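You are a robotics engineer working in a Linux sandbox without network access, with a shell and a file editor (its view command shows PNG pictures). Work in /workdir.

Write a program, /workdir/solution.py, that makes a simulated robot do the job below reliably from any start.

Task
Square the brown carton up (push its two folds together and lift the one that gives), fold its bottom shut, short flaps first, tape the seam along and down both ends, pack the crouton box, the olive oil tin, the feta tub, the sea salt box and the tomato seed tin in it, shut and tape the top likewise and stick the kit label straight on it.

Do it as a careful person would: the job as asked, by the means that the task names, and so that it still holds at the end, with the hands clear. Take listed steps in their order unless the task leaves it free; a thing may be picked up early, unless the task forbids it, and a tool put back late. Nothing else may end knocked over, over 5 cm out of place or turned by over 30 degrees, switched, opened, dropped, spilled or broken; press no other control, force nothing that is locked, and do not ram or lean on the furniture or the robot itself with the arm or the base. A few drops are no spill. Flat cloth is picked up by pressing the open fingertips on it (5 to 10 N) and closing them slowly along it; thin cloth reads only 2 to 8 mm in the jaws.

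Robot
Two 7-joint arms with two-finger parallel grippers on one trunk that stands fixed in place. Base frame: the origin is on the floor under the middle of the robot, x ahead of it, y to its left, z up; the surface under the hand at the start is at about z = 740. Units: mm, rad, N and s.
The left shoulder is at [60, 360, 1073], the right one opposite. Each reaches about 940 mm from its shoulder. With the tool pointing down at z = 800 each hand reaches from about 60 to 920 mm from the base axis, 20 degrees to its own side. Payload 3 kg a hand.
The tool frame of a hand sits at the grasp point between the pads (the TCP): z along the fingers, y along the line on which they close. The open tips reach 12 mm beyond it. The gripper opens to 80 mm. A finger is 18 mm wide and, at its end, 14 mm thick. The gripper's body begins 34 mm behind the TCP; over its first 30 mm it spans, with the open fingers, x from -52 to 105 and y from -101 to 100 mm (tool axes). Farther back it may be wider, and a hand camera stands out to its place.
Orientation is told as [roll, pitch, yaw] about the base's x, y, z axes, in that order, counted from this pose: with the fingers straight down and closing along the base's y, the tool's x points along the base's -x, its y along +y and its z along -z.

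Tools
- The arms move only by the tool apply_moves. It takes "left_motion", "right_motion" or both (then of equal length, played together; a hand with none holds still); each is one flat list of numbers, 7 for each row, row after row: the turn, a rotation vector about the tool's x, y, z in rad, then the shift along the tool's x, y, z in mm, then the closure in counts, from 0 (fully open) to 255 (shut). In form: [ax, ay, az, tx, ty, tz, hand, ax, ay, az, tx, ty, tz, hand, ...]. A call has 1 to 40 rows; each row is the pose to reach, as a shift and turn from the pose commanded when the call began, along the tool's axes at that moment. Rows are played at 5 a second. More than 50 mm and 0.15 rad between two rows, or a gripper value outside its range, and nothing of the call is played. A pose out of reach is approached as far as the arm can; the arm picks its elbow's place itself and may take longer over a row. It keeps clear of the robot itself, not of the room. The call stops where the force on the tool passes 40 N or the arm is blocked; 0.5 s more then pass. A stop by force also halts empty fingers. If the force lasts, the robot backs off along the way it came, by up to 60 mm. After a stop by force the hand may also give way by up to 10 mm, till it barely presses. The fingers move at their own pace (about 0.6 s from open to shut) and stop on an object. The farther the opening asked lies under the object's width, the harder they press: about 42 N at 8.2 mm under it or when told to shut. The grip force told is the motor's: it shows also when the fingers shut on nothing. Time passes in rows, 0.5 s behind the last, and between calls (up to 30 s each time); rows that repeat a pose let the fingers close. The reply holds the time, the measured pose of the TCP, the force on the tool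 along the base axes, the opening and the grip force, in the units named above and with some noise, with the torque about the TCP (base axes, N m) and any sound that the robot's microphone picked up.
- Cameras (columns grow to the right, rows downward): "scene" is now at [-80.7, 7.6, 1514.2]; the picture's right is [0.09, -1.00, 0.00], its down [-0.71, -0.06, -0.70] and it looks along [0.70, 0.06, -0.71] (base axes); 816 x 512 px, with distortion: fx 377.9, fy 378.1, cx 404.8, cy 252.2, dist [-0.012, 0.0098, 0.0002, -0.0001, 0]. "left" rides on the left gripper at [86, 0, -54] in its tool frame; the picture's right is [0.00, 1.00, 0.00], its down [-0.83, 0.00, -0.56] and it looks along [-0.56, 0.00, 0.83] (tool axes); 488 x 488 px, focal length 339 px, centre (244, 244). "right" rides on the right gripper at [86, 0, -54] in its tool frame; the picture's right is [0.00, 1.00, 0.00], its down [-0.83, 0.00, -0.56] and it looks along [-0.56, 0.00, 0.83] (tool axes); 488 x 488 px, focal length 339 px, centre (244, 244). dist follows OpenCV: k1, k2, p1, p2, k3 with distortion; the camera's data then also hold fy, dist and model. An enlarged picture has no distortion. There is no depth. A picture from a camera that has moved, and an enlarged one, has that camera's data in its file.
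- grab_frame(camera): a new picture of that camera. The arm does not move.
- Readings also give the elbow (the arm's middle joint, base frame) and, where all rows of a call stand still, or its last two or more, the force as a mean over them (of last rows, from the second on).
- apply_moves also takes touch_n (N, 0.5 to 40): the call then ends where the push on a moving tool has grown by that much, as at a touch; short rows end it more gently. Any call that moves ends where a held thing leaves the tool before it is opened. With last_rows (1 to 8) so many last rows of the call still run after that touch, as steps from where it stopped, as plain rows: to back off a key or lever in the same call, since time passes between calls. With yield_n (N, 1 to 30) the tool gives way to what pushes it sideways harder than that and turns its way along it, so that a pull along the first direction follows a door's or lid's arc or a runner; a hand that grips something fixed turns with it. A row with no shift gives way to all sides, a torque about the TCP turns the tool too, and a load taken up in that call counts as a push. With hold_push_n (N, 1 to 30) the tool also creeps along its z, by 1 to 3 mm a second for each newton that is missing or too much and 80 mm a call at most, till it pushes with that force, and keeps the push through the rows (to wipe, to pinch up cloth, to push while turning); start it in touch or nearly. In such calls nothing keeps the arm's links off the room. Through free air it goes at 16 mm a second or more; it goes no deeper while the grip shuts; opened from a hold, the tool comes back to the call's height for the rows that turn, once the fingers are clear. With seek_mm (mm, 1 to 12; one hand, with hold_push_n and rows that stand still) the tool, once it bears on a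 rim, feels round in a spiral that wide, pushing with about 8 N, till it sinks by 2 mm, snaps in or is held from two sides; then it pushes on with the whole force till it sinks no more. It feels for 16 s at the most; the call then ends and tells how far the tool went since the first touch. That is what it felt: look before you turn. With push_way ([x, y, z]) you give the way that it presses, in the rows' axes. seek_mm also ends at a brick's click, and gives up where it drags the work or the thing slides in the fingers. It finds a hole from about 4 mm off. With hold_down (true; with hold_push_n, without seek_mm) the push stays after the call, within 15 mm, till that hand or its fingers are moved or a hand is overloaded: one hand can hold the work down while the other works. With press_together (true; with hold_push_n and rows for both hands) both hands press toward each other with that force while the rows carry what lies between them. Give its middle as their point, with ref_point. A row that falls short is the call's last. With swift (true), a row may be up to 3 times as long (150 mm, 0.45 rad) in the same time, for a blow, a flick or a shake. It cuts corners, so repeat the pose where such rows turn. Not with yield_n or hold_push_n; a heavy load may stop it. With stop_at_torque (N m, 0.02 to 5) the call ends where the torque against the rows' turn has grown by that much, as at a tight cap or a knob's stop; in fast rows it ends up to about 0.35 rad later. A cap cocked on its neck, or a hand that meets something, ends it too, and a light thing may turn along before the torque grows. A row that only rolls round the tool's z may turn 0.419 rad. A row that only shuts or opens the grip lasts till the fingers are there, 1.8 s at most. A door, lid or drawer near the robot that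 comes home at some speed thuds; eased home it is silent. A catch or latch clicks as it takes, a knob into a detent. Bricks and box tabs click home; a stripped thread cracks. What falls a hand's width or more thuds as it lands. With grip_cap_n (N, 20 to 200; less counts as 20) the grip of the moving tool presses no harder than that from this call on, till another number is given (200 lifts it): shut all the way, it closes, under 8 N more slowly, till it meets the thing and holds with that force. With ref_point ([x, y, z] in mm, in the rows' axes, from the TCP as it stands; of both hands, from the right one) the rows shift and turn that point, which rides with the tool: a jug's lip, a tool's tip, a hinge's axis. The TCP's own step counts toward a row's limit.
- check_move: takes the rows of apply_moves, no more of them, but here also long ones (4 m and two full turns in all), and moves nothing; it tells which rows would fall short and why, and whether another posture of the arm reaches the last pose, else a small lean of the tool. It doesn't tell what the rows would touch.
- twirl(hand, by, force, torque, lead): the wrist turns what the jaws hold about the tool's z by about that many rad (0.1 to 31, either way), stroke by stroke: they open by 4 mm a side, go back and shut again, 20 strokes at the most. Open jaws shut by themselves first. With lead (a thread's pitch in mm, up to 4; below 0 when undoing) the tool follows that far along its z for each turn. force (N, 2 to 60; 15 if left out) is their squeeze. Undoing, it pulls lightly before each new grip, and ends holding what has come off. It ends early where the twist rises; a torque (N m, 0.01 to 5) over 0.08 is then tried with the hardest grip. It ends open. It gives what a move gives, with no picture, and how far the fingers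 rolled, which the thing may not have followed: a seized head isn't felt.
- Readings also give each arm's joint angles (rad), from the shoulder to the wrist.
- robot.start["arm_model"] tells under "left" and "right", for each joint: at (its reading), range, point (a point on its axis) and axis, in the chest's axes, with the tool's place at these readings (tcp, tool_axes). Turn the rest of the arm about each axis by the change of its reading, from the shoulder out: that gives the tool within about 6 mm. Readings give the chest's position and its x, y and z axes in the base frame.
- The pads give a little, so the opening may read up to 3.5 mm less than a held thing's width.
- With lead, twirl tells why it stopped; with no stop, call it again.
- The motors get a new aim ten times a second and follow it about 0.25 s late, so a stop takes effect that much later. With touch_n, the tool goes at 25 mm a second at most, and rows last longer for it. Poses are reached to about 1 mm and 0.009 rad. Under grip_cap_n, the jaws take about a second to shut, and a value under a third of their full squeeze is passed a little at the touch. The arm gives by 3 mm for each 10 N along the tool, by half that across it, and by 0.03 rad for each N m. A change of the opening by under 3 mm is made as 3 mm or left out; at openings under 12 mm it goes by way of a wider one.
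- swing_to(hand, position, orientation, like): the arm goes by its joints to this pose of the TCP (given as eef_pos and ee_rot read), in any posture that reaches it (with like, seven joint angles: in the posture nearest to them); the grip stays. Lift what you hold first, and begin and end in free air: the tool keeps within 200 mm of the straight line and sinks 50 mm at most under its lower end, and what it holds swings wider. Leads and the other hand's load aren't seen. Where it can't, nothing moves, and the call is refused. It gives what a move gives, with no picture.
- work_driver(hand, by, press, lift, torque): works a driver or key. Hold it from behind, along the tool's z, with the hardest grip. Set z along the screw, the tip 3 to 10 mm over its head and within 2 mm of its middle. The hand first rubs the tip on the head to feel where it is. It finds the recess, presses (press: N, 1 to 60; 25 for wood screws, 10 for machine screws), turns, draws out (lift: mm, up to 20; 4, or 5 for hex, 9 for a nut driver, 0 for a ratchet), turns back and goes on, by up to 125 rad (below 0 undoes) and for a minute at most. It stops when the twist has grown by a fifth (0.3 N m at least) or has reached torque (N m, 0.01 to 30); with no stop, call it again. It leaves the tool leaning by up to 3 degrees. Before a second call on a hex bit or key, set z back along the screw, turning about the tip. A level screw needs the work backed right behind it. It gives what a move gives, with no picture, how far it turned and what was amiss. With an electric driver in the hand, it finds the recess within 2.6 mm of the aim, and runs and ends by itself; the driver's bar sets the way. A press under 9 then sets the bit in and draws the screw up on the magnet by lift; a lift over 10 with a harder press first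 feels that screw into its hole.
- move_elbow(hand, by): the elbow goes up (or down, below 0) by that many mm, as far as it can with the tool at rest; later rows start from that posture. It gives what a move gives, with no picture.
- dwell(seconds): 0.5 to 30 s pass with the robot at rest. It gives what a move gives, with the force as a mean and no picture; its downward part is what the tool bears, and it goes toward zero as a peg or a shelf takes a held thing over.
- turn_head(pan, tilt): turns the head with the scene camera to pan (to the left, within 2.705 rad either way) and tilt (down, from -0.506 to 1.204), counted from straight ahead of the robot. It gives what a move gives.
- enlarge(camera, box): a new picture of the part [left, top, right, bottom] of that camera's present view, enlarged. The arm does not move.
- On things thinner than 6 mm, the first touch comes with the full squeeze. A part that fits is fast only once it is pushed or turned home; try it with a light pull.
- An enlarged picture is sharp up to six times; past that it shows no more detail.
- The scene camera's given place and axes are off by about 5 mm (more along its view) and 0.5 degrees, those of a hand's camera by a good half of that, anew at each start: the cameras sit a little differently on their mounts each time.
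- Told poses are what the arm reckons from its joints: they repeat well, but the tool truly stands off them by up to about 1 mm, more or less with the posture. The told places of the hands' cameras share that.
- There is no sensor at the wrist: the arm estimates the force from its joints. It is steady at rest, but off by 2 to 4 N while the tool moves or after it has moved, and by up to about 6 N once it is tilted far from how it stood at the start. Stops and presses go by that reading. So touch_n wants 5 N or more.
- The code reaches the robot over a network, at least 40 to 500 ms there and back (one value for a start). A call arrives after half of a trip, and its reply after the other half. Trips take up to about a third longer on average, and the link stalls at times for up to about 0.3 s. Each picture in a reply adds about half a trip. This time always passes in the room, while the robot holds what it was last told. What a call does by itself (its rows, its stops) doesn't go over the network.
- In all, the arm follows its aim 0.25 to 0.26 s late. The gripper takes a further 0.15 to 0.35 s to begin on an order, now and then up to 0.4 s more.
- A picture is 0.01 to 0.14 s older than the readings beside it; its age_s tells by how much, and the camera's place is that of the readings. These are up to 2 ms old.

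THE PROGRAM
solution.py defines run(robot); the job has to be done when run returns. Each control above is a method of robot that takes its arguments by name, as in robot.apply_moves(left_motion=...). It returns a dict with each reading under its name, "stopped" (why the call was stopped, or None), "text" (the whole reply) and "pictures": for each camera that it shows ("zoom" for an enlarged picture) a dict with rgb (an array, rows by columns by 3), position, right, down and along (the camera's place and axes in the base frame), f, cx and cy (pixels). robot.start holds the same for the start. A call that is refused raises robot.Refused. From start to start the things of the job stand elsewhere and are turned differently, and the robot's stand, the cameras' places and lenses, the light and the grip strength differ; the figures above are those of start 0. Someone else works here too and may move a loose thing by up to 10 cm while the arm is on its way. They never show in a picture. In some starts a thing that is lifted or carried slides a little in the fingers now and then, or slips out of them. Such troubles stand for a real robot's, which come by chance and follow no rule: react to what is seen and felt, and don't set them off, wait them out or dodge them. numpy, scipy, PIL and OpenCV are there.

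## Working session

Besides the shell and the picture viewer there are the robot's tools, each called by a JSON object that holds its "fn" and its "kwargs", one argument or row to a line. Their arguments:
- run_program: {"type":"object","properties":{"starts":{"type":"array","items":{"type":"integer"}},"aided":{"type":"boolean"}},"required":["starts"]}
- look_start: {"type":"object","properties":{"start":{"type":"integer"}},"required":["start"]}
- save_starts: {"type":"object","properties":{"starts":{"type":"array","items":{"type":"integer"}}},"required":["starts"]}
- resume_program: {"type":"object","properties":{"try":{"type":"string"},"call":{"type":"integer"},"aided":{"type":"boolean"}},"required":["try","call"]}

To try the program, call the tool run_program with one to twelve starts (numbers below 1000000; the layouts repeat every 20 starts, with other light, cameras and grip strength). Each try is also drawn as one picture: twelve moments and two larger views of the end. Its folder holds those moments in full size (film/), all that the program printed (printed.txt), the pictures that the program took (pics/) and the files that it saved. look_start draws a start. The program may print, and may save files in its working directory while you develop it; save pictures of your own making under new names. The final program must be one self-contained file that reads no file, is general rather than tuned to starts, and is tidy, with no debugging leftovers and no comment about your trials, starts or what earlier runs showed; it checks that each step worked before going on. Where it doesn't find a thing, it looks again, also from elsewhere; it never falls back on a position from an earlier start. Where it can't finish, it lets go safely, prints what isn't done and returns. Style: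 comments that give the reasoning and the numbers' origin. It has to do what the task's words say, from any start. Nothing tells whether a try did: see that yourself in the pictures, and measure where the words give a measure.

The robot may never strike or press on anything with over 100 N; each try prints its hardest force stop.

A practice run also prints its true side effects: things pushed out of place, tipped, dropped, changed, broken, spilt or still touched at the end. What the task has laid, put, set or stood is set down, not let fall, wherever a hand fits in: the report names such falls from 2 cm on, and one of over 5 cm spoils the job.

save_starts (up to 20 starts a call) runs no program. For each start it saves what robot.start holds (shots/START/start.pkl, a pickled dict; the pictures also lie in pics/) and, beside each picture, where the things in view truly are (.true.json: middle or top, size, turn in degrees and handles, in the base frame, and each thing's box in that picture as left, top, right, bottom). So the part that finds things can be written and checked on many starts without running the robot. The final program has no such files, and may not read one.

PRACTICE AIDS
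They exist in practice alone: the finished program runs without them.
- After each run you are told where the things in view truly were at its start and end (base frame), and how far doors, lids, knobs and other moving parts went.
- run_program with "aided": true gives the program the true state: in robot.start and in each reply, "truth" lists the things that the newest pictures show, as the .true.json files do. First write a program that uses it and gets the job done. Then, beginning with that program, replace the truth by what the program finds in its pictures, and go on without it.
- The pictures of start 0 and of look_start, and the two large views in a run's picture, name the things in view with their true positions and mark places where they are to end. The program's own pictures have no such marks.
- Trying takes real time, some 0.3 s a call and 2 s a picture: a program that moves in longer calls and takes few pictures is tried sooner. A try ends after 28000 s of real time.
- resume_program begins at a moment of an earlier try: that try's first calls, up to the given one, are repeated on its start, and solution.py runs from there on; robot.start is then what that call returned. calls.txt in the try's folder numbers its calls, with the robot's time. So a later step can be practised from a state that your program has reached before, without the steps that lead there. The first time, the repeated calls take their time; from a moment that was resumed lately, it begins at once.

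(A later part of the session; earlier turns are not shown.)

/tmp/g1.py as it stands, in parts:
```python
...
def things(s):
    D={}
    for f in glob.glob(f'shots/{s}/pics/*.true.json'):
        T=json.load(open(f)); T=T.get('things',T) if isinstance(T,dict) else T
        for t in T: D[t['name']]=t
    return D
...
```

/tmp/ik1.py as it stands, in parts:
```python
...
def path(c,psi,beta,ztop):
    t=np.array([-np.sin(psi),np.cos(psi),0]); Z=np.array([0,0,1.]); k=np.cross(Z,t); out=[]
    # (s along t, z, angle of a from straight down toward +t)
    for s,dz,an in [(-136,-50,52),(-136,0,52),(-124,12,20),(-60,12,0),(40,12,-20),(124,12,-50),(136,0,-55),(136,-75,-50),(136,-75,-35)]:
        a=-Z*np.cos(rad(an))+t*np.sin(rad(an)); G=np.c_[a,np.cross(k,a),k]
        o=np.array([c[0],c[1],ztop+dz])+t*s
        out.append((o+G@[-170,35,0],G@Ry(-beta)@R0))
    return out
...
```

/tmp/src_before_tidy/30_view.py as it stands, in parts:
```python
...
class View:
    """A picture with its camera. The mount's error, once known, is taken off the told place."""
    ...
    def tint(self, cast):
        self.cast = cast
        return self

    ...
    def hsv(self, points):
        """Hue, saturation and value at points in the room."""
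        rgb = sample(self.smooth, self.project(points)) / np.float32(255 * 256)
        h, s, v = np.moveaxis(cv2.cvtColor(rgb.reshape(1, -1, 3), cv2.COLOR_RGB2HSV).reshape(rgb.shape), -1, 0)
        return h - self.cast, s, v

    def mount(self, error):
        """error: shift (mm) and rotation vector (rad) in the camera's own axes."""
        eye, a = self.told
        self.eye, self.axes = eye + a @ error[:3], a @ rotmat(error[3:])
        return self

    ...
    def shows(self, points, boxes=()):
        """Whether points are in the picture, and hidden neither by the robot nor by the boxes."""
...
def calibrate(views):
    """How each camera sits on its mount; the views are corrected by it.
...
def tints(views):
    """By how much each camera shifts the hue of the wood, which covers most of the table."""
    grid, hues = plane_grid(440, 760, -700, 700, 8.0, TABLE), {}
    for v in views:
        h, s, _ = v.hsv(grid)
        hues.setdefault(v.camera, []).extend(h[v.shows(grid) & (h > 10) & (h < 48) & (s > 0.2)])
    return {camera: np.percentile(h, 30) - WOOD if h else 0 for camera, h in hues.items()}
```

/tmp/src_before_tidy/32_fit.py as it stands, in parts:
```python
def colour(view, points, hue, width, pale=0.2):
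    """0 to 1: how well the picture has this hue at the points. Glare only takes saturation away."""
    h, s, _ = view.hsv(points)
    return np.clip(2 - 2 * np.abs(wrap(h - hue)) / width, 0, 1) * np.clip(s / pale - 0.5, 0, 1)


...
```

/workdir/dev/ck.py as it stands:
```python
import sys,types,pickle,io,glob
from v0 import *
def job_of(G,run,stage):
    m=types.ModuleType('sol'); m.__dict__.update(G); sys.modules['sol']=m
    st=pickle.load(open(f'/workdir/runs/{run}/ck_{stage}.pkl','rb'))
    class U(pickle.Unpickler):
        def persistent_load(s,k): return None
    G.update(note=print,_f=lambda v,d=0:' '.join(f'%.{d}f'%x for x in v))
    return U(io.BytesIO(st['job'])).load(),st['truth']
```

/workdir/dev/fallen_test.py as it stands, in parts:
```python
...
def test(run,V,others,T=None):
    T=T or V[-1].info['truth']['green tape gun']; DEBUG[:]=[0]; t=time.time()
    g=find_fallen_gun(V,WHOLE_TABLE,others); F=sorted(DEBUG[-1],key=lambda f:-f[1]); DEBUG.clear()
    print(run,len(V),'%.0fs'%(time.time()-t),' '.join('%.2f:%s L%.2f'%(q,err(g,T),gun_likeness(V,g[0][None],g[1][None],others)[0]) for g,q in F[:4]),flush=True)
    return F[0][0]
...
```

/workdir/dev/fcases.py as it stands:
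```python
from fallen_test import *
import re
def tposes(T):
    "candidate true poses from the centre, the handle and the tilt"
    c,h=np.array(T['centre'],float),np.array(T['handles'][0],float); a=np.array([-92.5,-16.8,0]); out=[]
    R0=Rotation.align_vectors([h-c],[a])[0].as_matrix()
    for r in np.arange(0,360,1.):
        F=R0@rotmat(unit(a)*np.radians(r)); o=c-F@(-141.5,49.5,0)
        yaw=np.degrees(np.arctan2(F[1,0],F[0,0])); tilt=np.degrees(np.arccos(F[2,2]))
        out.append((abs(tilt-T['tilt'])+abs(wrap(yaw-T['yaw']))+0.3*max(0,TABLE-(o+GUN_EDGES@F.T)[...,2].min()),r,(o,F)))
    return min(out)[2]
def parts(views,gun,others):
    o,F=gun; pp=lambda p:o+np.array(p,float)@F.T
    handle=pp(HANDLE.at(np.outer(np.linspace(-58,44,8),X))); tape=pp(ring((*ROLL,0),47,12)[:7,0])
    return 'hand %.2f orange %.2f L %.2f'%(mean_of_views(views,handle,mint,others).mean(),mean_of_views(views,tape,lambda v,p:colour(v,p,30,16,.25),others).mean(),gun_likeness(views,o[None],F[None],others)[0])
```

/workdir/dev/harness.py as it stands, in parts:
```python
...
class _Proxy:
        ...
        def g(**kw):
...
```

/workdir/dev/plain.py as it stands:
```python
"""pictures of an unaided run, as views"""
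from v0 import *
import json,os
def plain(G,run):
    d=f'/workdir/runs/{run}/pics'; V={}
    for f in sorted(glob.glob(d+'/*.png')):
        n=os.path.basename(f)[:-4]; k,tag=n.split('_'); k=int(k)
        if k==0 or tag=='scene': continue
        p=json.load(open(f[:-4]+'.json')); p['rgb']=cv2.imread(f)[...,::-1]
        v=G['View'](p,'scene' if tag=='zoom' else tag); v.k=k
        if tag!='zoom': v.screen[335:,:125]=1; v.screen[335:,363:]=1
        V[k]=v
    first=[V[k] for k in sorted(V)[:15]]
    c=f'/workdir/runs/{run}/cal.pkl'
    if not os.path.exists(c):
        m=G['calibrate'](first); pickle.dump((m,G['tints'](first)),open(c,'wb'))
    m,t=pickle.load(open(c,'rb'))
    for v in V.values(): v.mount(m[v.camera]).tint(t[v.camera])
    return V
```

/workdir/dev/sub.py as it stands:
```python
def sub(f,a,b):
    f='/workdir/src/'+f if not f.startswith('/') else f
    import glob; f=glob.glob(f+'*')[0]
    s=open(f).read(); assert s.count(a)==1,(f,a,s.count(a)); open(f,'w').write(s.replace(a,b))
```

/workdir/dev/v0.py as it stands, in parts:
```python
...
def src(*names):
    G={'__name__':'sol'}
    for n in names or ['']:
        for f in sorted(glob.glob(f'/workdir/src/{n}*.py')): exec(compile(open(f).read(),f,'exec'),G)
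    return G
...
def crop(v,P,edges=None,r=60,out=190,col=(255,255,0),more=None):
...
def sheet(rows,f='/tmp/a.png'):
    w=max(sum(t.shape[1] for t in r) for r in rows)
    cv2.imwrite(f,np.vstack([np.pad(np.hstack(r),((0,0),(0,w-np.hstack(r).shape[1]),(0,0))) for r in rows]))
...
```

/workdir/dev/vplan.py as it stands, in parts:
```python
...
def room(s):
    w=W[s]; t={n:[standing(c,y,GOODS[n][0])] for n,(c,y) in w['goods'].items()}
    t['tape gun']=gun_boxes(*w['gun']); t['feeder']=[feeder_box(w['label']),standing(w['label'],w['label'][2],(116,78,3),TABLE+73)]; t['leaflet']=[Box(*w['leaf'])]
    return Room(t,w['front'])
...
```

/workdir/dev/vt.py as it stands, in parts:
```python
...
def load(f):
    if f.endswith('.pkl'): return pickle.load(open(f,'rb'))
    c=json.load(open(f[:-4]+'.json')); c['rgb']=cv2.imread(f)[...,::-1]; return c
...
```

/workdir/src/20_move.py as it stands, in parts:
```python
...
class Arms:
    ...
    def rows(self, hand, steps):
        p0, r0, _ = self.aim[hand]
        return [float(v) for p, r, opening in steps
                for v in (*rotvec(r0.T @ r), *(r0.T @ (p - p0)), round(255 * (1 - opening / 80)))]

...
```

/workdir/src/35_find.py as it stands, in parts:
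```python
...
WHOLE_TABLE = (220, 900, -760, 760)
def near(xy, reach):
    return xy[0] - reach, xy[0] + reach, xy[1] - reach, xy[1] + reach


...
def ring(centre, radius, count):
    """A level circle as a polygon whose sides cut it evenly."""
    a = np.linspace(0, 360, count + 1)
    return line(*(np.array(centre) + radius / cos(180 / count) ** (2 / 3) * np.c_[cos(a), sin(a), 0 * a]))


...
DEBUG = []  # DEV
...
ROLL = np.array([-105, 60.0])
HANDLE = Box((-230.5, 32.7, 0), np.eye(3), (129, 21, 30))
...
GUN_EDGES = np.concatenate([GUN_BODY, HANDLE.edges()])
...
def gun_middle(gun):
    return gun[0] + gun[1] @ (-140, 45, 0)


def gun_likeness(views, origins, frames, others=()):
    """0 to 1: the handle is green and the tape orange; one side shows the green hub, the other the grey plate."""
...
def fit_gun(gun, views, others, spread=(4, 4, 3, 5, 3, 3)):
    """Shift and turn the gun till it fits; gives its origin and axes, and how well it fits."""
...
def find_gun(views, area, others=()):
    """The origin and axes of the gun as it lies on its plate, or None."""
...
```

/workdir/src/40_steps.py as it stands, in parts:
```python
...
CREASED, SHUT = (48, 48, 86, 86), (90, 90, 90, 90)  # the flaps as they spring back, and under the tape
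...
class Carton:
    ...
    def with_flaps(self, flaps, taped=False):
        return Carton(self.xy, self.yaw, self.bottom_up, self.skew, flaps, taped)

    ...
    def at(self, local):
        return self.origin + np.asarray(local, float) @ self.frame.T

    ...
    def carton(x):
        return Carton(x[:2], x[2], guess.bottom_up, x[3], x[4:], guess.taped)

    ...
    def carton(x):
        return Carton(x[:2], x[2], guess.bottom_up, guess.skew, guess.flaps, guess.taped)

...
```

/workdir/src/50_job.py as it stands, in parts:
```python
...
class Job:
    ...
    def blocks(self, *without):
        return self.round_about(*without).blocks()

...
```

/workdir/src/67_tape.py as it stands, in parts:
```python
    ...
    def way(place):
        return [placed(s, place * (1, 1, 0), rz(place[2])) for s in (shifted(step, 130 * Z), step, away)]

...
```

```bash
cd /workdir && cat > x/g128b.py <<'E'
from plain import *
G=src(); V=plain(G,'113_start128')
P=np.array([790,-250,790.])
idx=[k for k,v in V.items() if k>250 and v.shows(P[None],[]).any()]
print([(k,V[k].camera[0]) for k in V if k>250])
def lab(im,k): return cv2.putText(im.copy(),str(k),(3,14),0,.5,(0,255,255),1)
ims=[lab(crop(V[k],P,r=260,out=200),k) for k in idx][:36]
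sheet([ims[i:i+6] for i in range(0,len(ims),6)])
E
./py x/g128b.py
```

```text
[(281, 's'), (282, 's'), (283, 's'), (284, 'l'), (285, 'r'), (289, 's'), (293, 'r'), (297, 'r'), (301, 'r'), (305, 'r'), (329, 's'), (330, 's'), (331, 's'), (332, 'l'), (333, 'r'), (336, 's'), (340, 'r'), (344, 'r'), (349, 'r'), (353, 'r'), (359, 's'), (360, 's'), (361, 's'), (362, 'l'), (363, 'r'), (367, 's'), (372, 's'), (373, 's'), (374, 's'), (375, 'l'), (376, 'r'), (379, 's'), (383, 'r'), (388, 'r'), (392, 'r'), (396, 'r'), (419, 's'), (420, 's'), (421, 's'), (422, 'l'), (423, 'r'), (426, 's'), (431, 'r'), (435, 'r'), (439, 'r'), (443, 'r'), (449, 's'), (450, 's'), (451, 's'), (452, 'l'), (453, 'r'), (457, 's'), (462, 's'), (463, 's'), (464, 's'), (465, 'l'), (466, 'r'), (469, 's'), (474, 'r'), (478, 'r'), (482, 'r'), (486, 'r'), (493, 's'), (494, 's'), (495, 's'), (496, 'l'), (497, 'r'), (501, 's'), (508, 's'), (509, 's'), (510, 's'), (511, 'l'), (512, 'r'), (516, 's'), (524, 's'), (525, 's'), (526, 's'), (527, 'l'), (528, 'r'), (532, 's'), (537, 'l'), (541, 'l'), (545, 'l'), (549, 'l'), (558, 's'), (559, 's'), (560, 's'), (561, 'l'), (562, 'r')]
```

View /tmp/a.png

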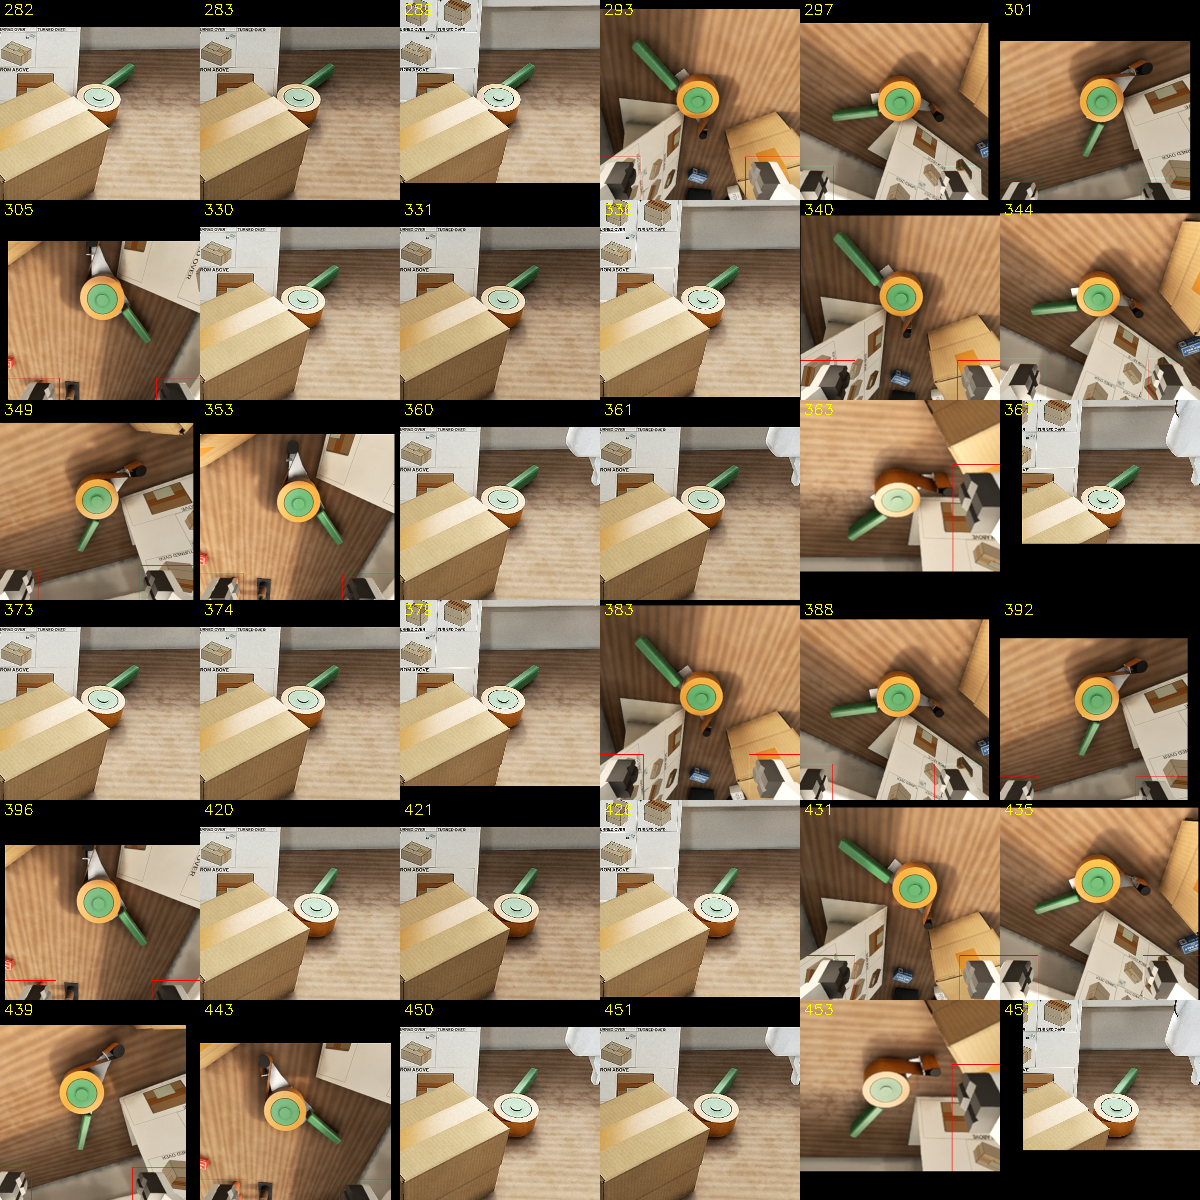

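```bash
cd /workdir && cat > x/g128c.py <<'E'
from fallen_test import *
V=plain(G,'113_start128'); job,_=job_of(G,'115_start128','tape_bottom'); job.carton=job.carton.with_flaps(SHUT,True); o=job.blocks('tape gun')
print('front',job.room.front,[ (n,np.round(b[0].centre),np.round(b[0].half)) for n,b in job.room.things.items() if n in('leaflet',)])
T=dict(centre=(800,-270,769)); rows=[]
for ks in ([289,293,297,301,305],[336,340,344,349,353],[379,383,388,392,396],[426,431,435,439,443],[469,474,478,482,486]):
    W=[V[k] for k in ks]; g=test(str(ks[0]),W,o,T); print(np.round(gun_middle(g)),np.round(Rotation.from_matrix(g[1]).as_euler('xyz',degrees=True)))
    f=find_gun(W,near(gun_middle(g),200),o); print('  flat',f and (np.round(gun_middle(f)),fit_gun(f,W,o)[1]))
    rows.append([crop(v,gun_middle(g),g[0]+GUN_EDGES@g[1].T,r=190,out=240) for v in W])
sheet(rows)
E
./py x/g128c.py
```

```text
front 385.27764065645454 [('leaflet', array([955.,   6., 847.]), array([ 60., 210., 148.]))]
289 5 13s 0.44: 28/ -1(-1,0) L0.47 0.44: 28/ -1(0,0) L0.46
[ 830. -262.  769.] [ -1.  -1. 134.]
  flat (array([ 830., -263.,  769.]), np.float64(0.44058891895612123))
336 5 12s 0.40: 21/ -1(-1,0) L0.43 0.40: 21/ -1(0,0) L0.43
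[ 822. -272.  770.] [ -1.  -1. 134.]
  flat (array([ 822., -272.,  769.]), np.float64(0.40070256914506724))
379 5 12s 0.43: 21/ -1(0,0) L0.45 0.43: 21/ -1(0,0) L0.45
[ 822. -272.  769.] [ -1.  -1. 134.]
  flat (array([ 822., -272.,  769.]), np.float64(0.42503189790500157))
426 5 12s 0.36: 28/ -1(0,0) L0.39 0.36: 28/ -1(0,0) L0.39
[ 793. -292.  770.] [ -0.  -0. 145.]
  flat (array([ 793., -292.,  769.]), np.float64(0.34937869997352555))
469 5 12s 0.34: 28/ -1(0,0) L0.37 0.34: 28/ -1(0,0) L0.37
[ 793. -292.  769.] [ -0.  -0. 146.]
  flat (array([ 793., -292.,  769.]), np.float64(0.34177065688309943))
```

View /tmp/a.png

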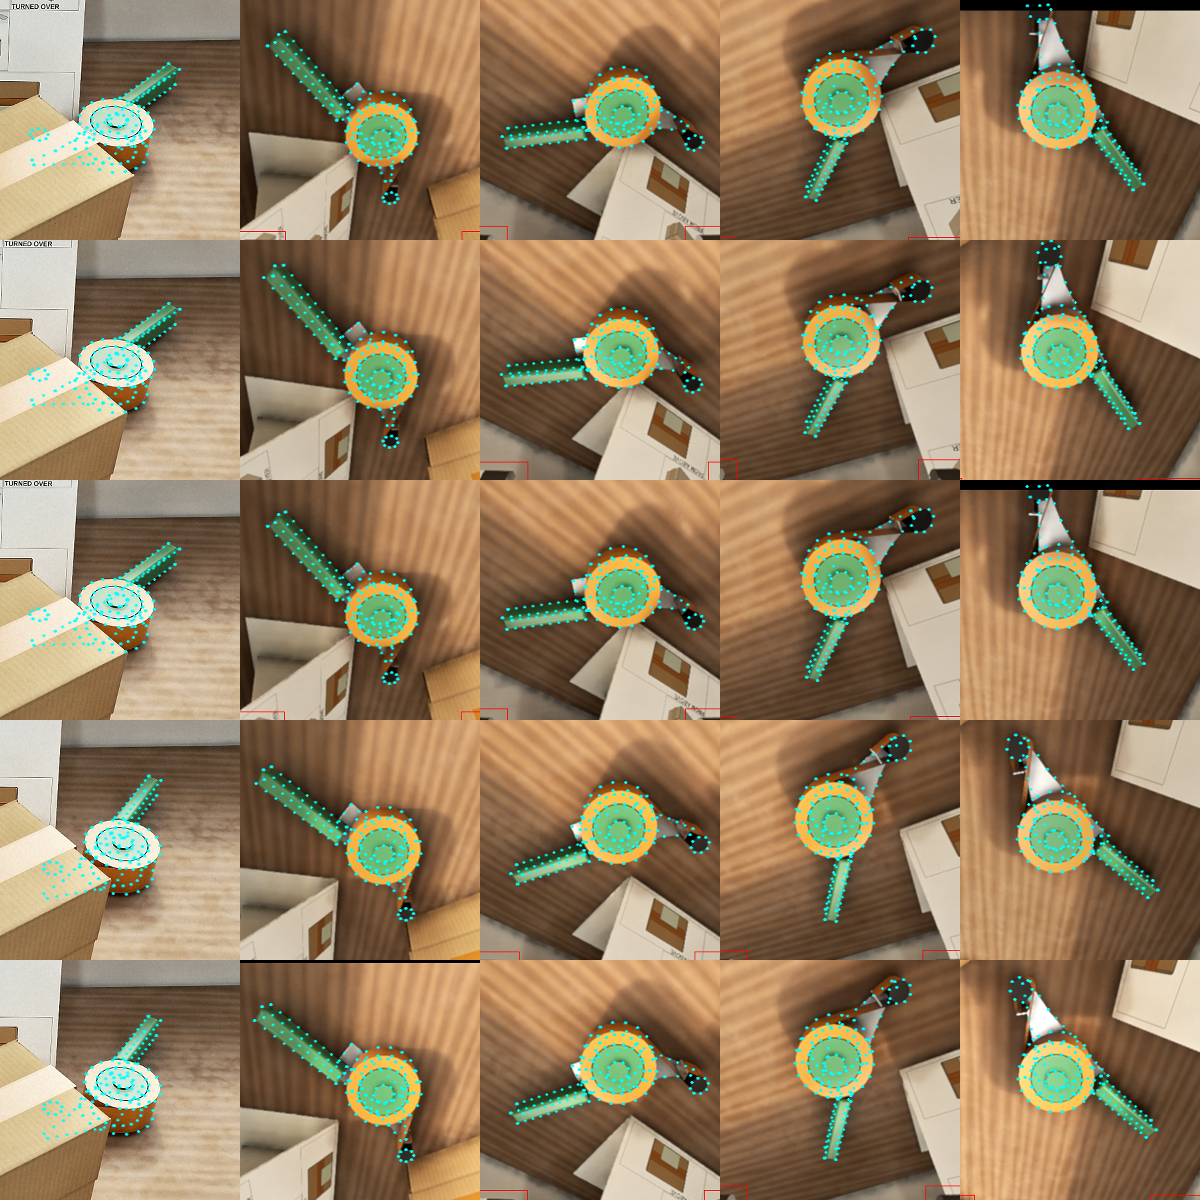

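```bash
cd /workdir && grep -n "def tints" -A22 src/30_view.py; grep -n "def tint\b\|def tint(\|def hsv" -A9 src/30_view.py; cat > x/g128d.py <<'E'
from fallen_test import *
from fcases import parts
V=plain(G,'113_start128'); job,_=job_of(G,'115_start128','tape_bottom'); job.carton=job.carton.with_flaps(SHUT,True); o=job.blocks('tape gun')
print(pickle.load(open('/workdir/runs/113_start128/cal.pkl','rb'))[1])
W=[V[k] for k in [469,474,478,482,486]]; g=find_gun(W,near((800,-280),200),o); print(parts(W,g,o))
pp=lambda p:g[0]+np.array(p,float)@g[1].T
for v in W:
    for n,p in (('handle',pp(HANDLE.at(np.outer(np.linspace(-58,44,8),X)))),('hub',pp(ring((*ROLL,25),26,8)[:,0])),('tape',pp(ring((*ROLL,0),47,12)[:7,0]))):
        h,s,val=v.hsv(p); print(v.k,n,np.round(np.median(h)),np.round(np.median(s),2),np.round(np.median(val),2),v.shows(p,o).sum(),end=' | ')
    print()
E
./py x/g128d.py
```

```text
162:def tints(views):
163-    """By how much each camera shifts the hue of the wood, which covers most of the table."""
164-    grid, hues = plane_grid(440, 760, -700, 700, 8.0, TABLE), {}
165-    for v in views:
166-        h, s, _ = v.hsv(grid)
167-        hues.setdefault(v.camera, []).extend(h[v.shows(grid) & (h > 10) & (h < 48) & (s > 0.2)])
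168-    return {camera: np.percentile(h, 30) - WOOD if h else 0 for camera, h in hues.items()}
22:    def tint(self, cast):
23-        self.cast = cast
24-        return self
25-
26-    def light(self, uv):
27-        """The logarithm of red, green and blue: an edge then has the same step in sun and in shade."""
28-        return np.log(sample(self.smooth, uv) / np.float32(256) + 25)
29-
30:    def hsv(self, points):
31-        """Hue, saturation and value at points in the room."""
32-        rgb = sample(self.smooth, self.project(points)) / np.float32(255 * 256)
33-        h, s, v = np.moveaxis(cv2.cvtColor(rgb.reshape(1, -1, 3), cv2.COLOR_RGB2HSV).reshape(rgb.shape), -1, 0)
34-        return h - self.cast, s, v
35-
36-    def mount(self, error):
37-        """error: shift (mm) and rotation vector (rad) in the camera's own axes."""
38-        eye, a = self.told
39-        self.eye, self.axes = eye + a @ error[:3], a @ rotmat(error[3:])
{'scene': np.float32(4.065235), 'left': np.float32(3.5405827), 'right': np.float32(3.57658)}
hand 0.51 orange 0.75 L 0.38
469 handle 124.0 0.22 0.79 8 | 469 hub 124.0 0.09 0.91 8 | 469 tape 32.0 0.31 0.87 6 | 
474 handle 119.0 0.36 0.61 8 | 474 hub 120.0 0.39 0.77 8 | 474 tape 37.0 0.7 0.99 7 | 
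478 handle 112.0 0.33 0.63 8 | 478 hub 118.0 0.37 0.78 8 | 478 tape 36.0 0.68 1.0 7 | 
482 handle 97.0 0.23 0.78 8 | 482 hub 117.0 0.35 0.76 8 | 482 tape 35.0 0.69 0.73 7 | 
486 handle 117.0 0.37 0.64 8 | 486 hub 120.0 0.33 0.83 8 | 486 tape 42.0 0.45 0.89 7 | 
```

```bash
cd /workdir && ls runs | wc -l; ls -d runs/*/pics | wc -l; du -sh runs | tail -1; df -h /workdir | tail -1; cat dev/sv.py | head -20; cat > x/hue.py <<'E'
from plain import *
import re,sys
G=src(); globals().update(G)
def first(run):
    d=f'/workdir/runs/{run}/pics'; V=[]
    for f in sorted(glob.glob(d+'/*.png')):
        n=os.path.basename(f)[:-4]; k,tag=n.split('_'); k=int(k)
        if k==0 or tag=='scene': continue
        p=json.load(open(f[:-4]+'.json')); p['rgb']=cv2.imread(f)[...,::-1]
        v=View(p,'scene' if tag=='zoom' else tag)
        if tag!='zoom': v.screen[335:,:125]=1; v.screen[335:,363:]=1
        V.append(v)
        if len(V)==15: break
    t=tints(V); return [v.tint(t[v.camera]) for v in V],t
for d in sorted(glob.glob('/workdir/runs/1[01][0-9]_*/pics')):
    run=d.split('/')[-2]
    if run[:3] not in ('100','104','113'): continue
    V,t=first(run); g=find_gun(V,WHOLE_TABLE,())
    if g is None: print(run,'none'); continue
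    pp=lambda p:g[0]+np.array(p,float)@g[1].T; out=''
    for cam in ('scene','right'):
        for p in (pp(HANDLE.at(np.outer(np.linspace(-58,44,8),X))),pp(ring((*ROLL,25),26,8)[:,0])):
            H=[v.hsv(p)[0][v.shows(p)] for v in V if v.camera==cam]; H=np.concatenate(H)
            out+=' %s'%np.percentile(H,(15,50,85)).round().astype(int) if len(H) else ' -'
    print(run,'%.1f'%t['right'],out,'L%.2f'%gun_likeness(V,g[0][None],g[1][None])[0],flush=True)
E
./py x/hue.py
```

```text
258
92
8.2G	runs
/dev/vda        252G   11G   72G  13% /
import pickle,cv2,numpy as np
def load(s):
    D=pickle.load(open(f'/workdir/sv/{s}.pkl','rb'))
    for p in D['pics']: p['rgb']=cv2.imdecode(p['rgb'],1)
    return D
100_start100 3.3  [143 145 147] [ 58 160 164] [146 152 155] [150 157 168] L0.83
100_start101 -1.2  [122 125 126] [94 96 98] [120 126 128] [124 127 129] L0.70
100_start102 2.1  [124 125 127] [135 136 138] [139 141 142] [140 141 142] L0.93
100_start103 3.2  [114 116 117] [88 90 93] [123 127 129] [114 122 128] L0.63
100_start104 -3.0  [122 123 126] [158 159 160] [153 153 155] [152 154 159] L0.96
100_start105 none
100_start106 none
100_start107 2.3  [144 145 145] [ 31 130 145] [137 138 138] [137 138 138] L0.85
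100_start108 3.9  [131 132 133] [142 143 145] [127 130 134] [119 125 130] L0.90
100_start109 none
104_start110 0.4  [135 137 137] [133 134 135] [126 132 134] [121 128 131] L0.62
104_start111 -0.8  [163 165 165] [103 167 168] [146 147 150] [147 149 154] L0.78
104_start112 -0.8  [110 112 115] [87 90 95] [131 135 139] [128 134 138] L0.69
104_start113 0.3  [145 147 148] [142 153 154] [137 141 142] [139 141 144] L0.96
104_start114 none
104_start115 none
104_start116 0.5  [110 115 121] [ 64 134 137] [122 125 127] [111 120 127] L0.66
104_start117 none
104_start118 -0.2  [137 138 140] [ 50 135 136] [134 138 139] [134 136 137] L0.94
104_start119 none
113_start120 1.5  [113 115 117] [88 89 90] [125 130 133] [125 128 131] L0.70
113_start121 none
113_start122 none
113_start123 0.6  [122 124 127] [103 106 109] [135 142 147] [136 138 141] L0.86
113_start124 -1.0  [116 119 121] [102 157 161] [141 142 142] [142 143 145] L0.83
113_start125 -1.3  [128 130 131] [100 103 107] [125 136 138] [124 131 134] L0.82
113_start126 2.5  [158 159 161] [172 175 177] [138 146 146] [143 145 150] L0.87
113_start127 -2.1  [129 130 131] [ 98 154 156] [151 152 153] [149 150 153] L0.95
113_start128 3.6  [125 126 128] [127 128 130] [109 116 119] [ 87 100 117] L0.36
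113_start129 none
```

```bash
cd /workdir && ls dev x | tr '\n' ' '; ls sv | tr '\n' ' '; grep -ln "fcases" x/*.py dev/*.py
```

```text
dev: aik.py aik_lib.py build.py ck.py e1.py e10.py e11.py e12.py e13.py e14.py e15.py e16.py e17.py e18.py e19.py e2.py e20.py e21.py e22.py e23.py e24.py e25.py e26.py e27.py e28.py e29.py e3.py e30.py e31.py e32.py e33.py e34.py e4.py e5.py e6.py e7.py e8.py e9.py fallen_test.py fcases.py flip.py fold.py gl.sh goods_set.py goods_test.py gtest.py gun_truth.py harness.py kin.py layouts.py lg lib0.py mkcases.py mont.py odd.py pack.py packed_test.py plain.py plan.py plan_all.py proof.py showsv.py sub.py survey_test.py sv.py tape.py top.py unused.py v0.py vall.py vcal.py vplan.py vt.py  x: dbg_swing.py drop2.py drop3.py drop_gun.py g128.py g128b.py g128c.py g128d.py giveup.py hue.py mid22.py tidy1.py tidy2.py 0.pkl 1.pkl 10.pkl 11.pkl 12.pkl 13.pkl 14.pkl 15.pkl 16.pkl 17.pkl 18.pkl 19.pkl 2.pkl 3.pkl 4.pkl 5.pkl 6.pkl 7.pkl 8.pkl 9.pkl cal.pkl found.pkl goods.pkl gun_cases.pkl truths.pkl x/g128d.py
dev/gtest.py
dev/mkcases.py
```

```bash
cd /workdir && cat dev/gtest.py dev/mkcases.py dev/survey_test.py | cut -c1-260
```

```text
"find_gun on all recorded searches; prints the ones that are wrong or close to it"
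from fcases import *
import multiprocessing as mp
cv2.setNumThreads(1)
C=[c for c in pickle.load(open('/workdir/sv/gun_cases.pkl','rb')) if c['T']['centre'][2]<1000]
def vs(c,P): return [unpack(G,p).mount(c['D']['mounts'][p['tag']]).tint(c['D']['tints'][p['tag']]) for p in P]
def others(c): return [Box(*b) for b in c['others']]
def miss(g,T):
    if g is None: return 999
    return max(norm(g[0]+g[1]@(-141.5,49.5,0)-T['centre']),norm(g[0]+g[1]@(-234,32.7,0)-T['handles'][0]),abs(np.degrees(np.arccos(np.clip(g[1][2,2],-1,1)))-T['tilt']))
def case(n): return [c for c in C if c['name'].startswith(n)][0]
def one(i):
    c=C[i]; V=vs(c,c['P']); o=others(c); out=''
    for n in range(5,len(V)+1,2):
        DEBUG[:]=[0]; t=time.time(); g=find_gun(V[:n],WHOLE_TABLE,o); D=list(DEBUG); DEBUG.clear(); T=V[n-1].info['truth']['green tape gun']
        flat=max([d[0]*min(d[1]/.2,1) for d in D if isinstance(d,tuple)],default=0); F=[d for d in D if isinstance(d,list)]
        F=sorted(F[-1],key=lambda f:-f[1]) if F else []
        out+=' | %d: miss %.0f flat %.2f '%(n,miss(g,T),flat)+' '.join('%.2f/%.0f'%(q,miss(f,T)) for f,q in F[:2])+' %.0fs'%(time.time()-t)
        if g is not None or n>=9: break
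    ok=miss(g,T)<12 and n==5
    return ok,c['name']+' t%d'%c['T']['tilt']+out,(F[0][1] if F else None)
if __name__=='__main__':
    I=[i for i,c in enumerate(C) if len(sys.argv)<2 or any(c['name'].startswith(a) for a in sys.argv[1:])]
    with mp.Pool(2) as p: R=p.map(one,I,1)
    for ok,t,q in R:
        if not ok or len(sys.argv)>1: print(t)
    print(sum(r[0] for r in R),'of',len(R),'fallen q:',' '.join('%.2f'%q for q in sorted(r[2] for r in R if r[0] and r[2])))
"collect the searches for the gun of harness runs into sv/gun_cases.pkl"
from fcases import *
import os
C=[]
for d in sorted(sum([glob.glob(f'/workdir/runs/{r}_start*') for r in sys.argv[1:]],[])):
    run=os.path.basename(d)
    if not os.path.exists(d+'/views.pk') or not os.path.exists(d+'/ck_tape_bottom.pkl'): continue
    L=[l for l in open(d+'/log.txt') if l[0].isdigit()]; tag={int(l.split()[0]):l.split()[1] for l in L}
    D=pickle.load(open(d+'/views.pkl','rb')); f=open(d+'/views.pk','rb'); P=[]
    while f.peek(1): P.append(pickle.load(f))
    job,_=job_of(G,run,'tape_bottom'); ep=[]; 
    for p in P:
        t=tag.get(p['call'],'')
        if 'find_again' in t and 'gun' in t:
            if 'overview' in t and (not ep or 'overview' not in tag[ep[-1][-1]['call']] or len(ep[-1])>=3): ep.append([])
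            if ep: ep[-1].append(p)
    seen=[]
    for e in ep:
        if len(e)<5: continue
        T=e[4]['truth']['green tape gun']
        if any(norm(np.subtract(T['centre'],c))<5 for c in seen): continue
        seen.append(T['centre']); k=e[0]['carton']; job.carton=Carton(k['xy'],k['yaw'],k['bottom_up'],k['skew'],k['flaps'],k.get('taped',False))
        nxt=[p for p in P if p['call']>e[-1]['call']][:2]; nxt=[p for p in nxt if 'gun_is_there' in tag.get(p['call'],'')]
        C.append(dict(name=f"{run.replace('_start','s')}c{e[0]['call']}",P=e,close=nxt,D=D,others=[(b.centre,b.axes,2*b.half) for b in job.blocks('tape gun')],T=T))
        print(C[-1]['name'],len(e),len(nxt),T['centre'],T['yaw'],T['tilt'])
pickle.dump(C,open('/workdir/sv/gun_cases.pkl','wb'))
from ck import *
G=src(); globals().update(G)
import os
def sets():
    for d in sorted(glob.glob(f'runs/{sys.argv[1]}_start*')):
        if os.path.exists(d+'/views.pkl') and os.path.exists(d+'/ck_square_up.pkl'):
            D=pickle.load(open(d+'/views.pkl','rb'))
            if 'views' not in D:
                D['views']=[]; f=open(d+'/views.pk','rb')
                while f.peek(1): D['views'].append(pickle.load(f))
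            V=[unpack(G,p).mount(D['mounts'][p['tag']]).tint(D['tints'][p['tag']]) for p in D['views'] if p['stage']=='survey'][:15]
            yield d[5:],V,V[-1].info['truth']
    for s in map(int,sys.argv[2:]): yield s,views(G,s),TR[s]
for d,V,T in sets():
    job=Job.__new__(Job); job.room,job.seen,job.carton=Room({},0),{},None; out=[]; t0=time.time()
    for n in THINGS:
        DEBUG[:]=[0]; ok=job.seek(n,V); q=max(DEBUG[1:]+[(0,0)])
        if not ok: out.append(n+' MISSING'+str(np.round(q,2)))
        elif n in GOODS: out.append('%.1f/%.2f/%.2f'%(norm(job.seen[n].centre-T[n]['centre']),*q))
    print(d,*out,'%.0fs'%(time.time()-t0))
```

```bash
cd /workdir && ./py - <<'E'
from sub import sub
sub('35_','''    """The green of the gun's hub and handle."""
    return colour(view, points, 142, 36, 0.1)''','''    """The green of the gun's hub and handle. It is pale, so the light can shift its hue by 30 degrees either way."""
    return colour(view, points, 135, 56, 0.1)''')
E
cat > x/gsurvey.py <<'E'
from plain import *
G=src(); globals().update(G)
for d in sorted(glob.glob('/workdir/runs/1[01][0-9]_*/pics')):
    run=d.split('/')[-2]
    if run[:3] not in ('100','104','113'): continue
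    V=[]
    for f in sorted(glob.glob(d+'/*.png')):
        n=os.path.basename(f)[:-4]; k,tag=n.split('_'); k=int(k)
        if k==0 or tag=='scene': continue
        p=json.load(open(f[:-4]+'.json')); p['rgb']=cv2.imread(f)[...,::-1]
        v=View(p,'scene' if tag=='zoom' else tag)
        if tag!='zoom': v.screen[335:,:125]=1; v.screen[335:,363:]=1
        V.append(v)
        if len(V)==15: break
    c=f'/workdir/runs/{run}/cal.pkl'
    if not os.path.exists(c): m=calibrate(V); pickle.dump((m,tints(V)),open(c,'wb'))
    m,t=pickle.load(open(c,'rb'))
    for v in V: v.mount(m[v.camera]).tint(t[v.camera])
    out=run[-3:]
    for h,w in ((142,36),(135,56)):
        G['mint']=lambda v,p:colour(v,p,h,w,0.1); DEBUG[:]=[0]
        g=find_gun(V,WHOLE_TABLE,()); D=[d for d in DEBUG[1:] if isinstance(d,tuple)]; DEBUG.clear()
        out+=' | '+(str(np.round(gun_middle(g)[:2]))+' L%.2f'%gun_likeness(V,g[0][None],g[1][None])[0] if g else 'none')+' '+' '.join('%.2f/%.2f'%d for d in D)
    print(out,flush=True)
E
(./py x/gsurvey.py > /tmp/gs.txt 2>&1 &) ; ./py x/g128c.py | grep -v flat; ./py dev/fallen_test.py 2>&1 | cut -c1-150; cat /tmp/gs.txt
```

```text
front 385.27764065645454 [('leaflet', array([955.,   6., 847.]), array([ 60., 210., 148.]))]
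289 5 16s 0.88:791/ -1(-7,-22) L0.79 0.87:791/ -1(-7,-22) L0.79
[644. 504. 784.] [ -8. -23. -84.]
336 5 21s 0.66: 21/ -1(-1,0) L0.91 0.66: 21/ -1(-1,0) L0.91
[ 822. -272.  770.] [ -1.  -1. 134.]
379 5 21s 0.66: 21/ -1(0,0) L0.90 0.66: 21/ -1(0,0) L0.90
[ 822. -272.  769.] [ -1.  -1. 134.]
426 5 19s 0.64: 28/ -1(0,0) L0.87 0.38:783/ -1(0,-23) L0.34
[ 793. -292.  770.] [ -0.  -0. 145.]
469 5 31s 0.65: 28/ -1(0,0) L0.85 0.65: 28/ -1(0,0) L0.85
[ 793. -292.  769.] [ -0.  -0. 146.]
111 5 11s 0.61:  2/ -1(-176,3) L0.63 0.60:  2/ -1(-176,3) L0.63
111 7 12s 0.67:  1/ -1(-175,3) L0.77 0.67:  1/ -1(-176,3) L0.77
111 11 19s 0.65:  1/ -1(-176,3) L0.92 0.65:  1/ -1(-176,3) L0.92
  refit 0.59   2/ -1(-175,3)
112 5 9s 0.70: 32/ -1(127,-1) L0.89 0.69: 31/ -1(127,-1) L0.89
[ 899.93501974 -291.00453772  782.97574876]
112 5 9s 0.69: 31/ -1(127,-1) L0.89 0.67: 38/ -1(127,0) L0.85
[ 898.61829174 -290.65827616  784.06524359]
  refit 0.57  30/ -1(133,-3)
090_start53 5 20s 0.40:  2/  3(-90,-28) L0.39 0.40:  2/  3(-90,-28) L0.39
090_start53 9 25s 0.43:  2/  2(-89,-28) L0.47 0.43:  2/  2(-90,-28) L0.47
090_start53 15 36s 0.64:  2/  3(-90,-28) L0.81 0.64:  2/  3(-90,-28) L0.81
090_start53 5 15s 0.64:  3/  4(-90,48) L0.88 0.64:  3/  4(-90,48) L0.88
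  refit 0.69   3/  2(-90,47)
089_start53 5 14s 0.70:  2/  3(-91,48) L0.93 0.69:  3/  4(-91,48) L0.93
089_start53 9 23s 0.62:  3/  4(-89,48) L0.93 0.62:  3/  4(-89,48) L0.93
089_start53 15 35s 0.62:  3/  4(-89,48) L0.94 0.61:  3/  4(-90,48) L0.94
084_start53 5 13s 0.72:  2/  3(-90,-21) L0.84 0.71:  2/  3(-89,-21) L0.84
084_start53 9 23s 0.71:  2/  3(-90,-21) L0.90 0.71:  2/  3(-90,-21) L0.90
084_start53 15 34s 0.70:  2/  2(-90,-20) L0.92 0.70:  2/  2(-90,-20) L0.92
077_start15 5 12s 0.42: 30/ 38(-51,-18) L0.59 0.34:890/772(51,-6) L0.79
077_start15 8 18s 0.62:  3/  4(-176,-1) L0.89 0.62:  3/  4(-176,-1) L0.89
092_start53 4 12s 0.67:  3/  2(-176,0) L0.96 0.67:  2/  2(-176,0) L0.96
   refit 0.61   4/  4(-173,-2)   refit 0.56   3/  3(-177,0)   refit 0.65   3/  4(-175,-1)   refit 0.57   3/  3(-178,0)
092_start53 4 11s 0.67:  2/  2(-177,0) L0.96 0.67:  3/  2(-176,0) L0.96
   refit 0.60   4/  4(-173,-1)   refit 0.54   3/  2(-178,0)   refit 0.65   3/  4(-175,-1)   refit 0.57   3/  4(-178,0)
092_start53 4 12s 0.67:  3/  2(-176,0) L0.96 0.67:  3/  2(-176,0) L0.96
   refit 0.61   4/  4(-173,-2)   refit 0.53   3/  3(-178,0)   refit 0.66   3/  4(-175,-2)   refit 0.57   3/  3(-178,0)
092_start53 8 18s 0.64:  2/  2(-176,0) L0.95 0.63:  2/  2(-176,0) L0.95
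   refit 0.61   4/  5(-173,-2)   refit 0.55   3/  3(-177,-1)   refit 0.65   3/  4(-175,-1)   refit 0.56   3/  3(-178,0)
092_start53 14 29s 0.63:  2/  2(-178,0) L0.95 0.62:  2/  2(-178,0) L0.95
   refit 0.60   5/  8(-173,1)   refit 0.55   3/  2(-178,0)   refit 0.65   3/  4(-175,-1)   refit 0.57   3/  3(-178,0)
100 | [ 584. -292.] L0.84 0.65/0.73 0.30/0.39 | [ 584. -292.] L0.87 0.65/0.74 0.15/0.48
101 | [ 467. -288.] L0.72 0.72/0.54 0.15/0.42 | [ 467. -288.] L0.93 0.72/0.69 0.14/0.48
102 | [ 498. -361.] L0.94 0.73/0.79 0.16/0.44 | [ 498. -361.] L0.96 0.73/0.77 0.16/0.46
103 | [ 562. -326.] L0.53 0.73/0.50 0.16/0.34 | [ 562. -326.] L0.87 0.73/0.68 0.16/0.49
104 | [ 448. -411.] L0.97 0.74/0.81 0.17/0.44 | [ 448. -411.] L0.98 0.74/0.80 0.17/0.45
105 | [ 632. -273.] L0.77 0.73/0.59 0.14/0.36 | [ 632. -273.] L0.89 0.73/0.67 0.15/0.50
106 | [ 563. -304.] L0.96 0.72/0.79 0.14/0.38 | [ 563. -304.] L0.99 0.72/0.83 0.15/0.45
107 | [ 563. -220.] L0.89 0.73/0.78 0.13/0.47 | [ 563. -220.] L0.97 0.73/0.80 0.13/0.50
108 | [ 592. -396.] L0.91 0.71/0.74 0.16/0.46 | [ 592. -396.] L0.94 0.71/0.77 0.16/0.46
109 | [ 541. -228.] L0.79 0.68/0.61 0.15/0.47 | [ 541. -228.] L0.90 0.68/0.65 0.15/0.50
110 | [ 710. -502.] L0.65 0.71/0.53 0.16/0.36 | [ 710. -502.] L0.70 0.71/0.55 0.18/0.37
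111 | [ 450. -311.] L0.86 0.74/0.76 0.16/0.39 | [ 450. -311.] L0.97 0.74/0.80 0.16/0.47
112 | [ 649. -361.] L0.78 0.75/0.59 0.17/0.45 | [ 649. -361.] L0.85 0.75/0.67 0.18/0.46
113 | [ 499. -410.] L0.98 0.75/0.85 0.35/0.40 | [ 499. -410.] L0.98 0.75/0.84 0.15/0.45
114 | [ 493. -313.] L0.84 0.70/0.72 0.17/0.45 | [ 493. -313.] L0.94 0.70/0.75 0.16/0.48
115 | [ 653. -348.] L0.76 0.70/0.63 0.16/0.37 | [ 653. -348.] L0.84 0.70/0.64 0.16/0.46
116 | [ 576. -368.] L0.82 0.75/0.68 0.16/0.46 | [ 576. -368.] L0.95 0.76/0.76 0.16/0.46
117 | [ 528. -340.] L0.97 0.71/0.80 0.34/0.36 | [ 528. -340.] L0.99 0.71/0.83 0.15/0.45
118 | [ 585. -277.] L0.98 0.74/0.79 0.16/0.49 | [ 585. -277.] L0.99 0.74/0.78 0.19/0.50
119 | [ 549. -211.] L0.92 0.71/0.79 0.30/0.37 | [ 549. -211.] L0.98 0.71/0.78 0.16/0.47
120 | [ 583. -291.] L0.61 0.70/0.59 0.17/0.34 | [ 583. -291.] L0.90 0.70/0.71 0.17/0.48
121 | [ 468. -289.] L0.95 0.70/0.72 0.17/0.47 | [ 468. -289.] L0.99 0.70/0.76 0.17/0.49
122 | [ 501. -360.] L0.72 0.73/0.66 0.16/0.40 | [ 501. -360.] L0.94 0.73/0.78 0.16/0.45
123 | [ 563. -325.] L0.87 0.73/0.69 0.15/0.47 | [ 563. -325.] L0.98 0.73/0.80 0.16/0.48
124 | [ 449. -411.] L0.95 0.73/0.79 0.16/0.42 | [ 449. -411.] L0.97 0.73/0.79 0.16/0.46
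125 | [ 634. -272.] L0.82 0.75/0.63 0.14/0.49 | [ 634. -272.] L0.88 0.75/0.68 0.14/0.50
126 | [ 564. -305.] L0.81 0.72/0.73 0.16/0.46 | [ 564. -305.] L0.86 0.72/0.77 0.15/0.46
127 | [ 565. -220.] L0.98 0.75/0.82 0.13/0.49 | [ 565. -220.] L0.98 0.75/0.83 0.13/0.51
128 | [ 594. -397.] L0.36 0.17/0.42 0.66/0.41 | [ 594. -397.] L0.80 0.66/0.65 0.18/0.46
129 | [ 541. -229.] L0.98 0.74/0.75 0.11/0.48 | [ 541. -229.] L0.99 0.74/0.77 0.12/0.51
```

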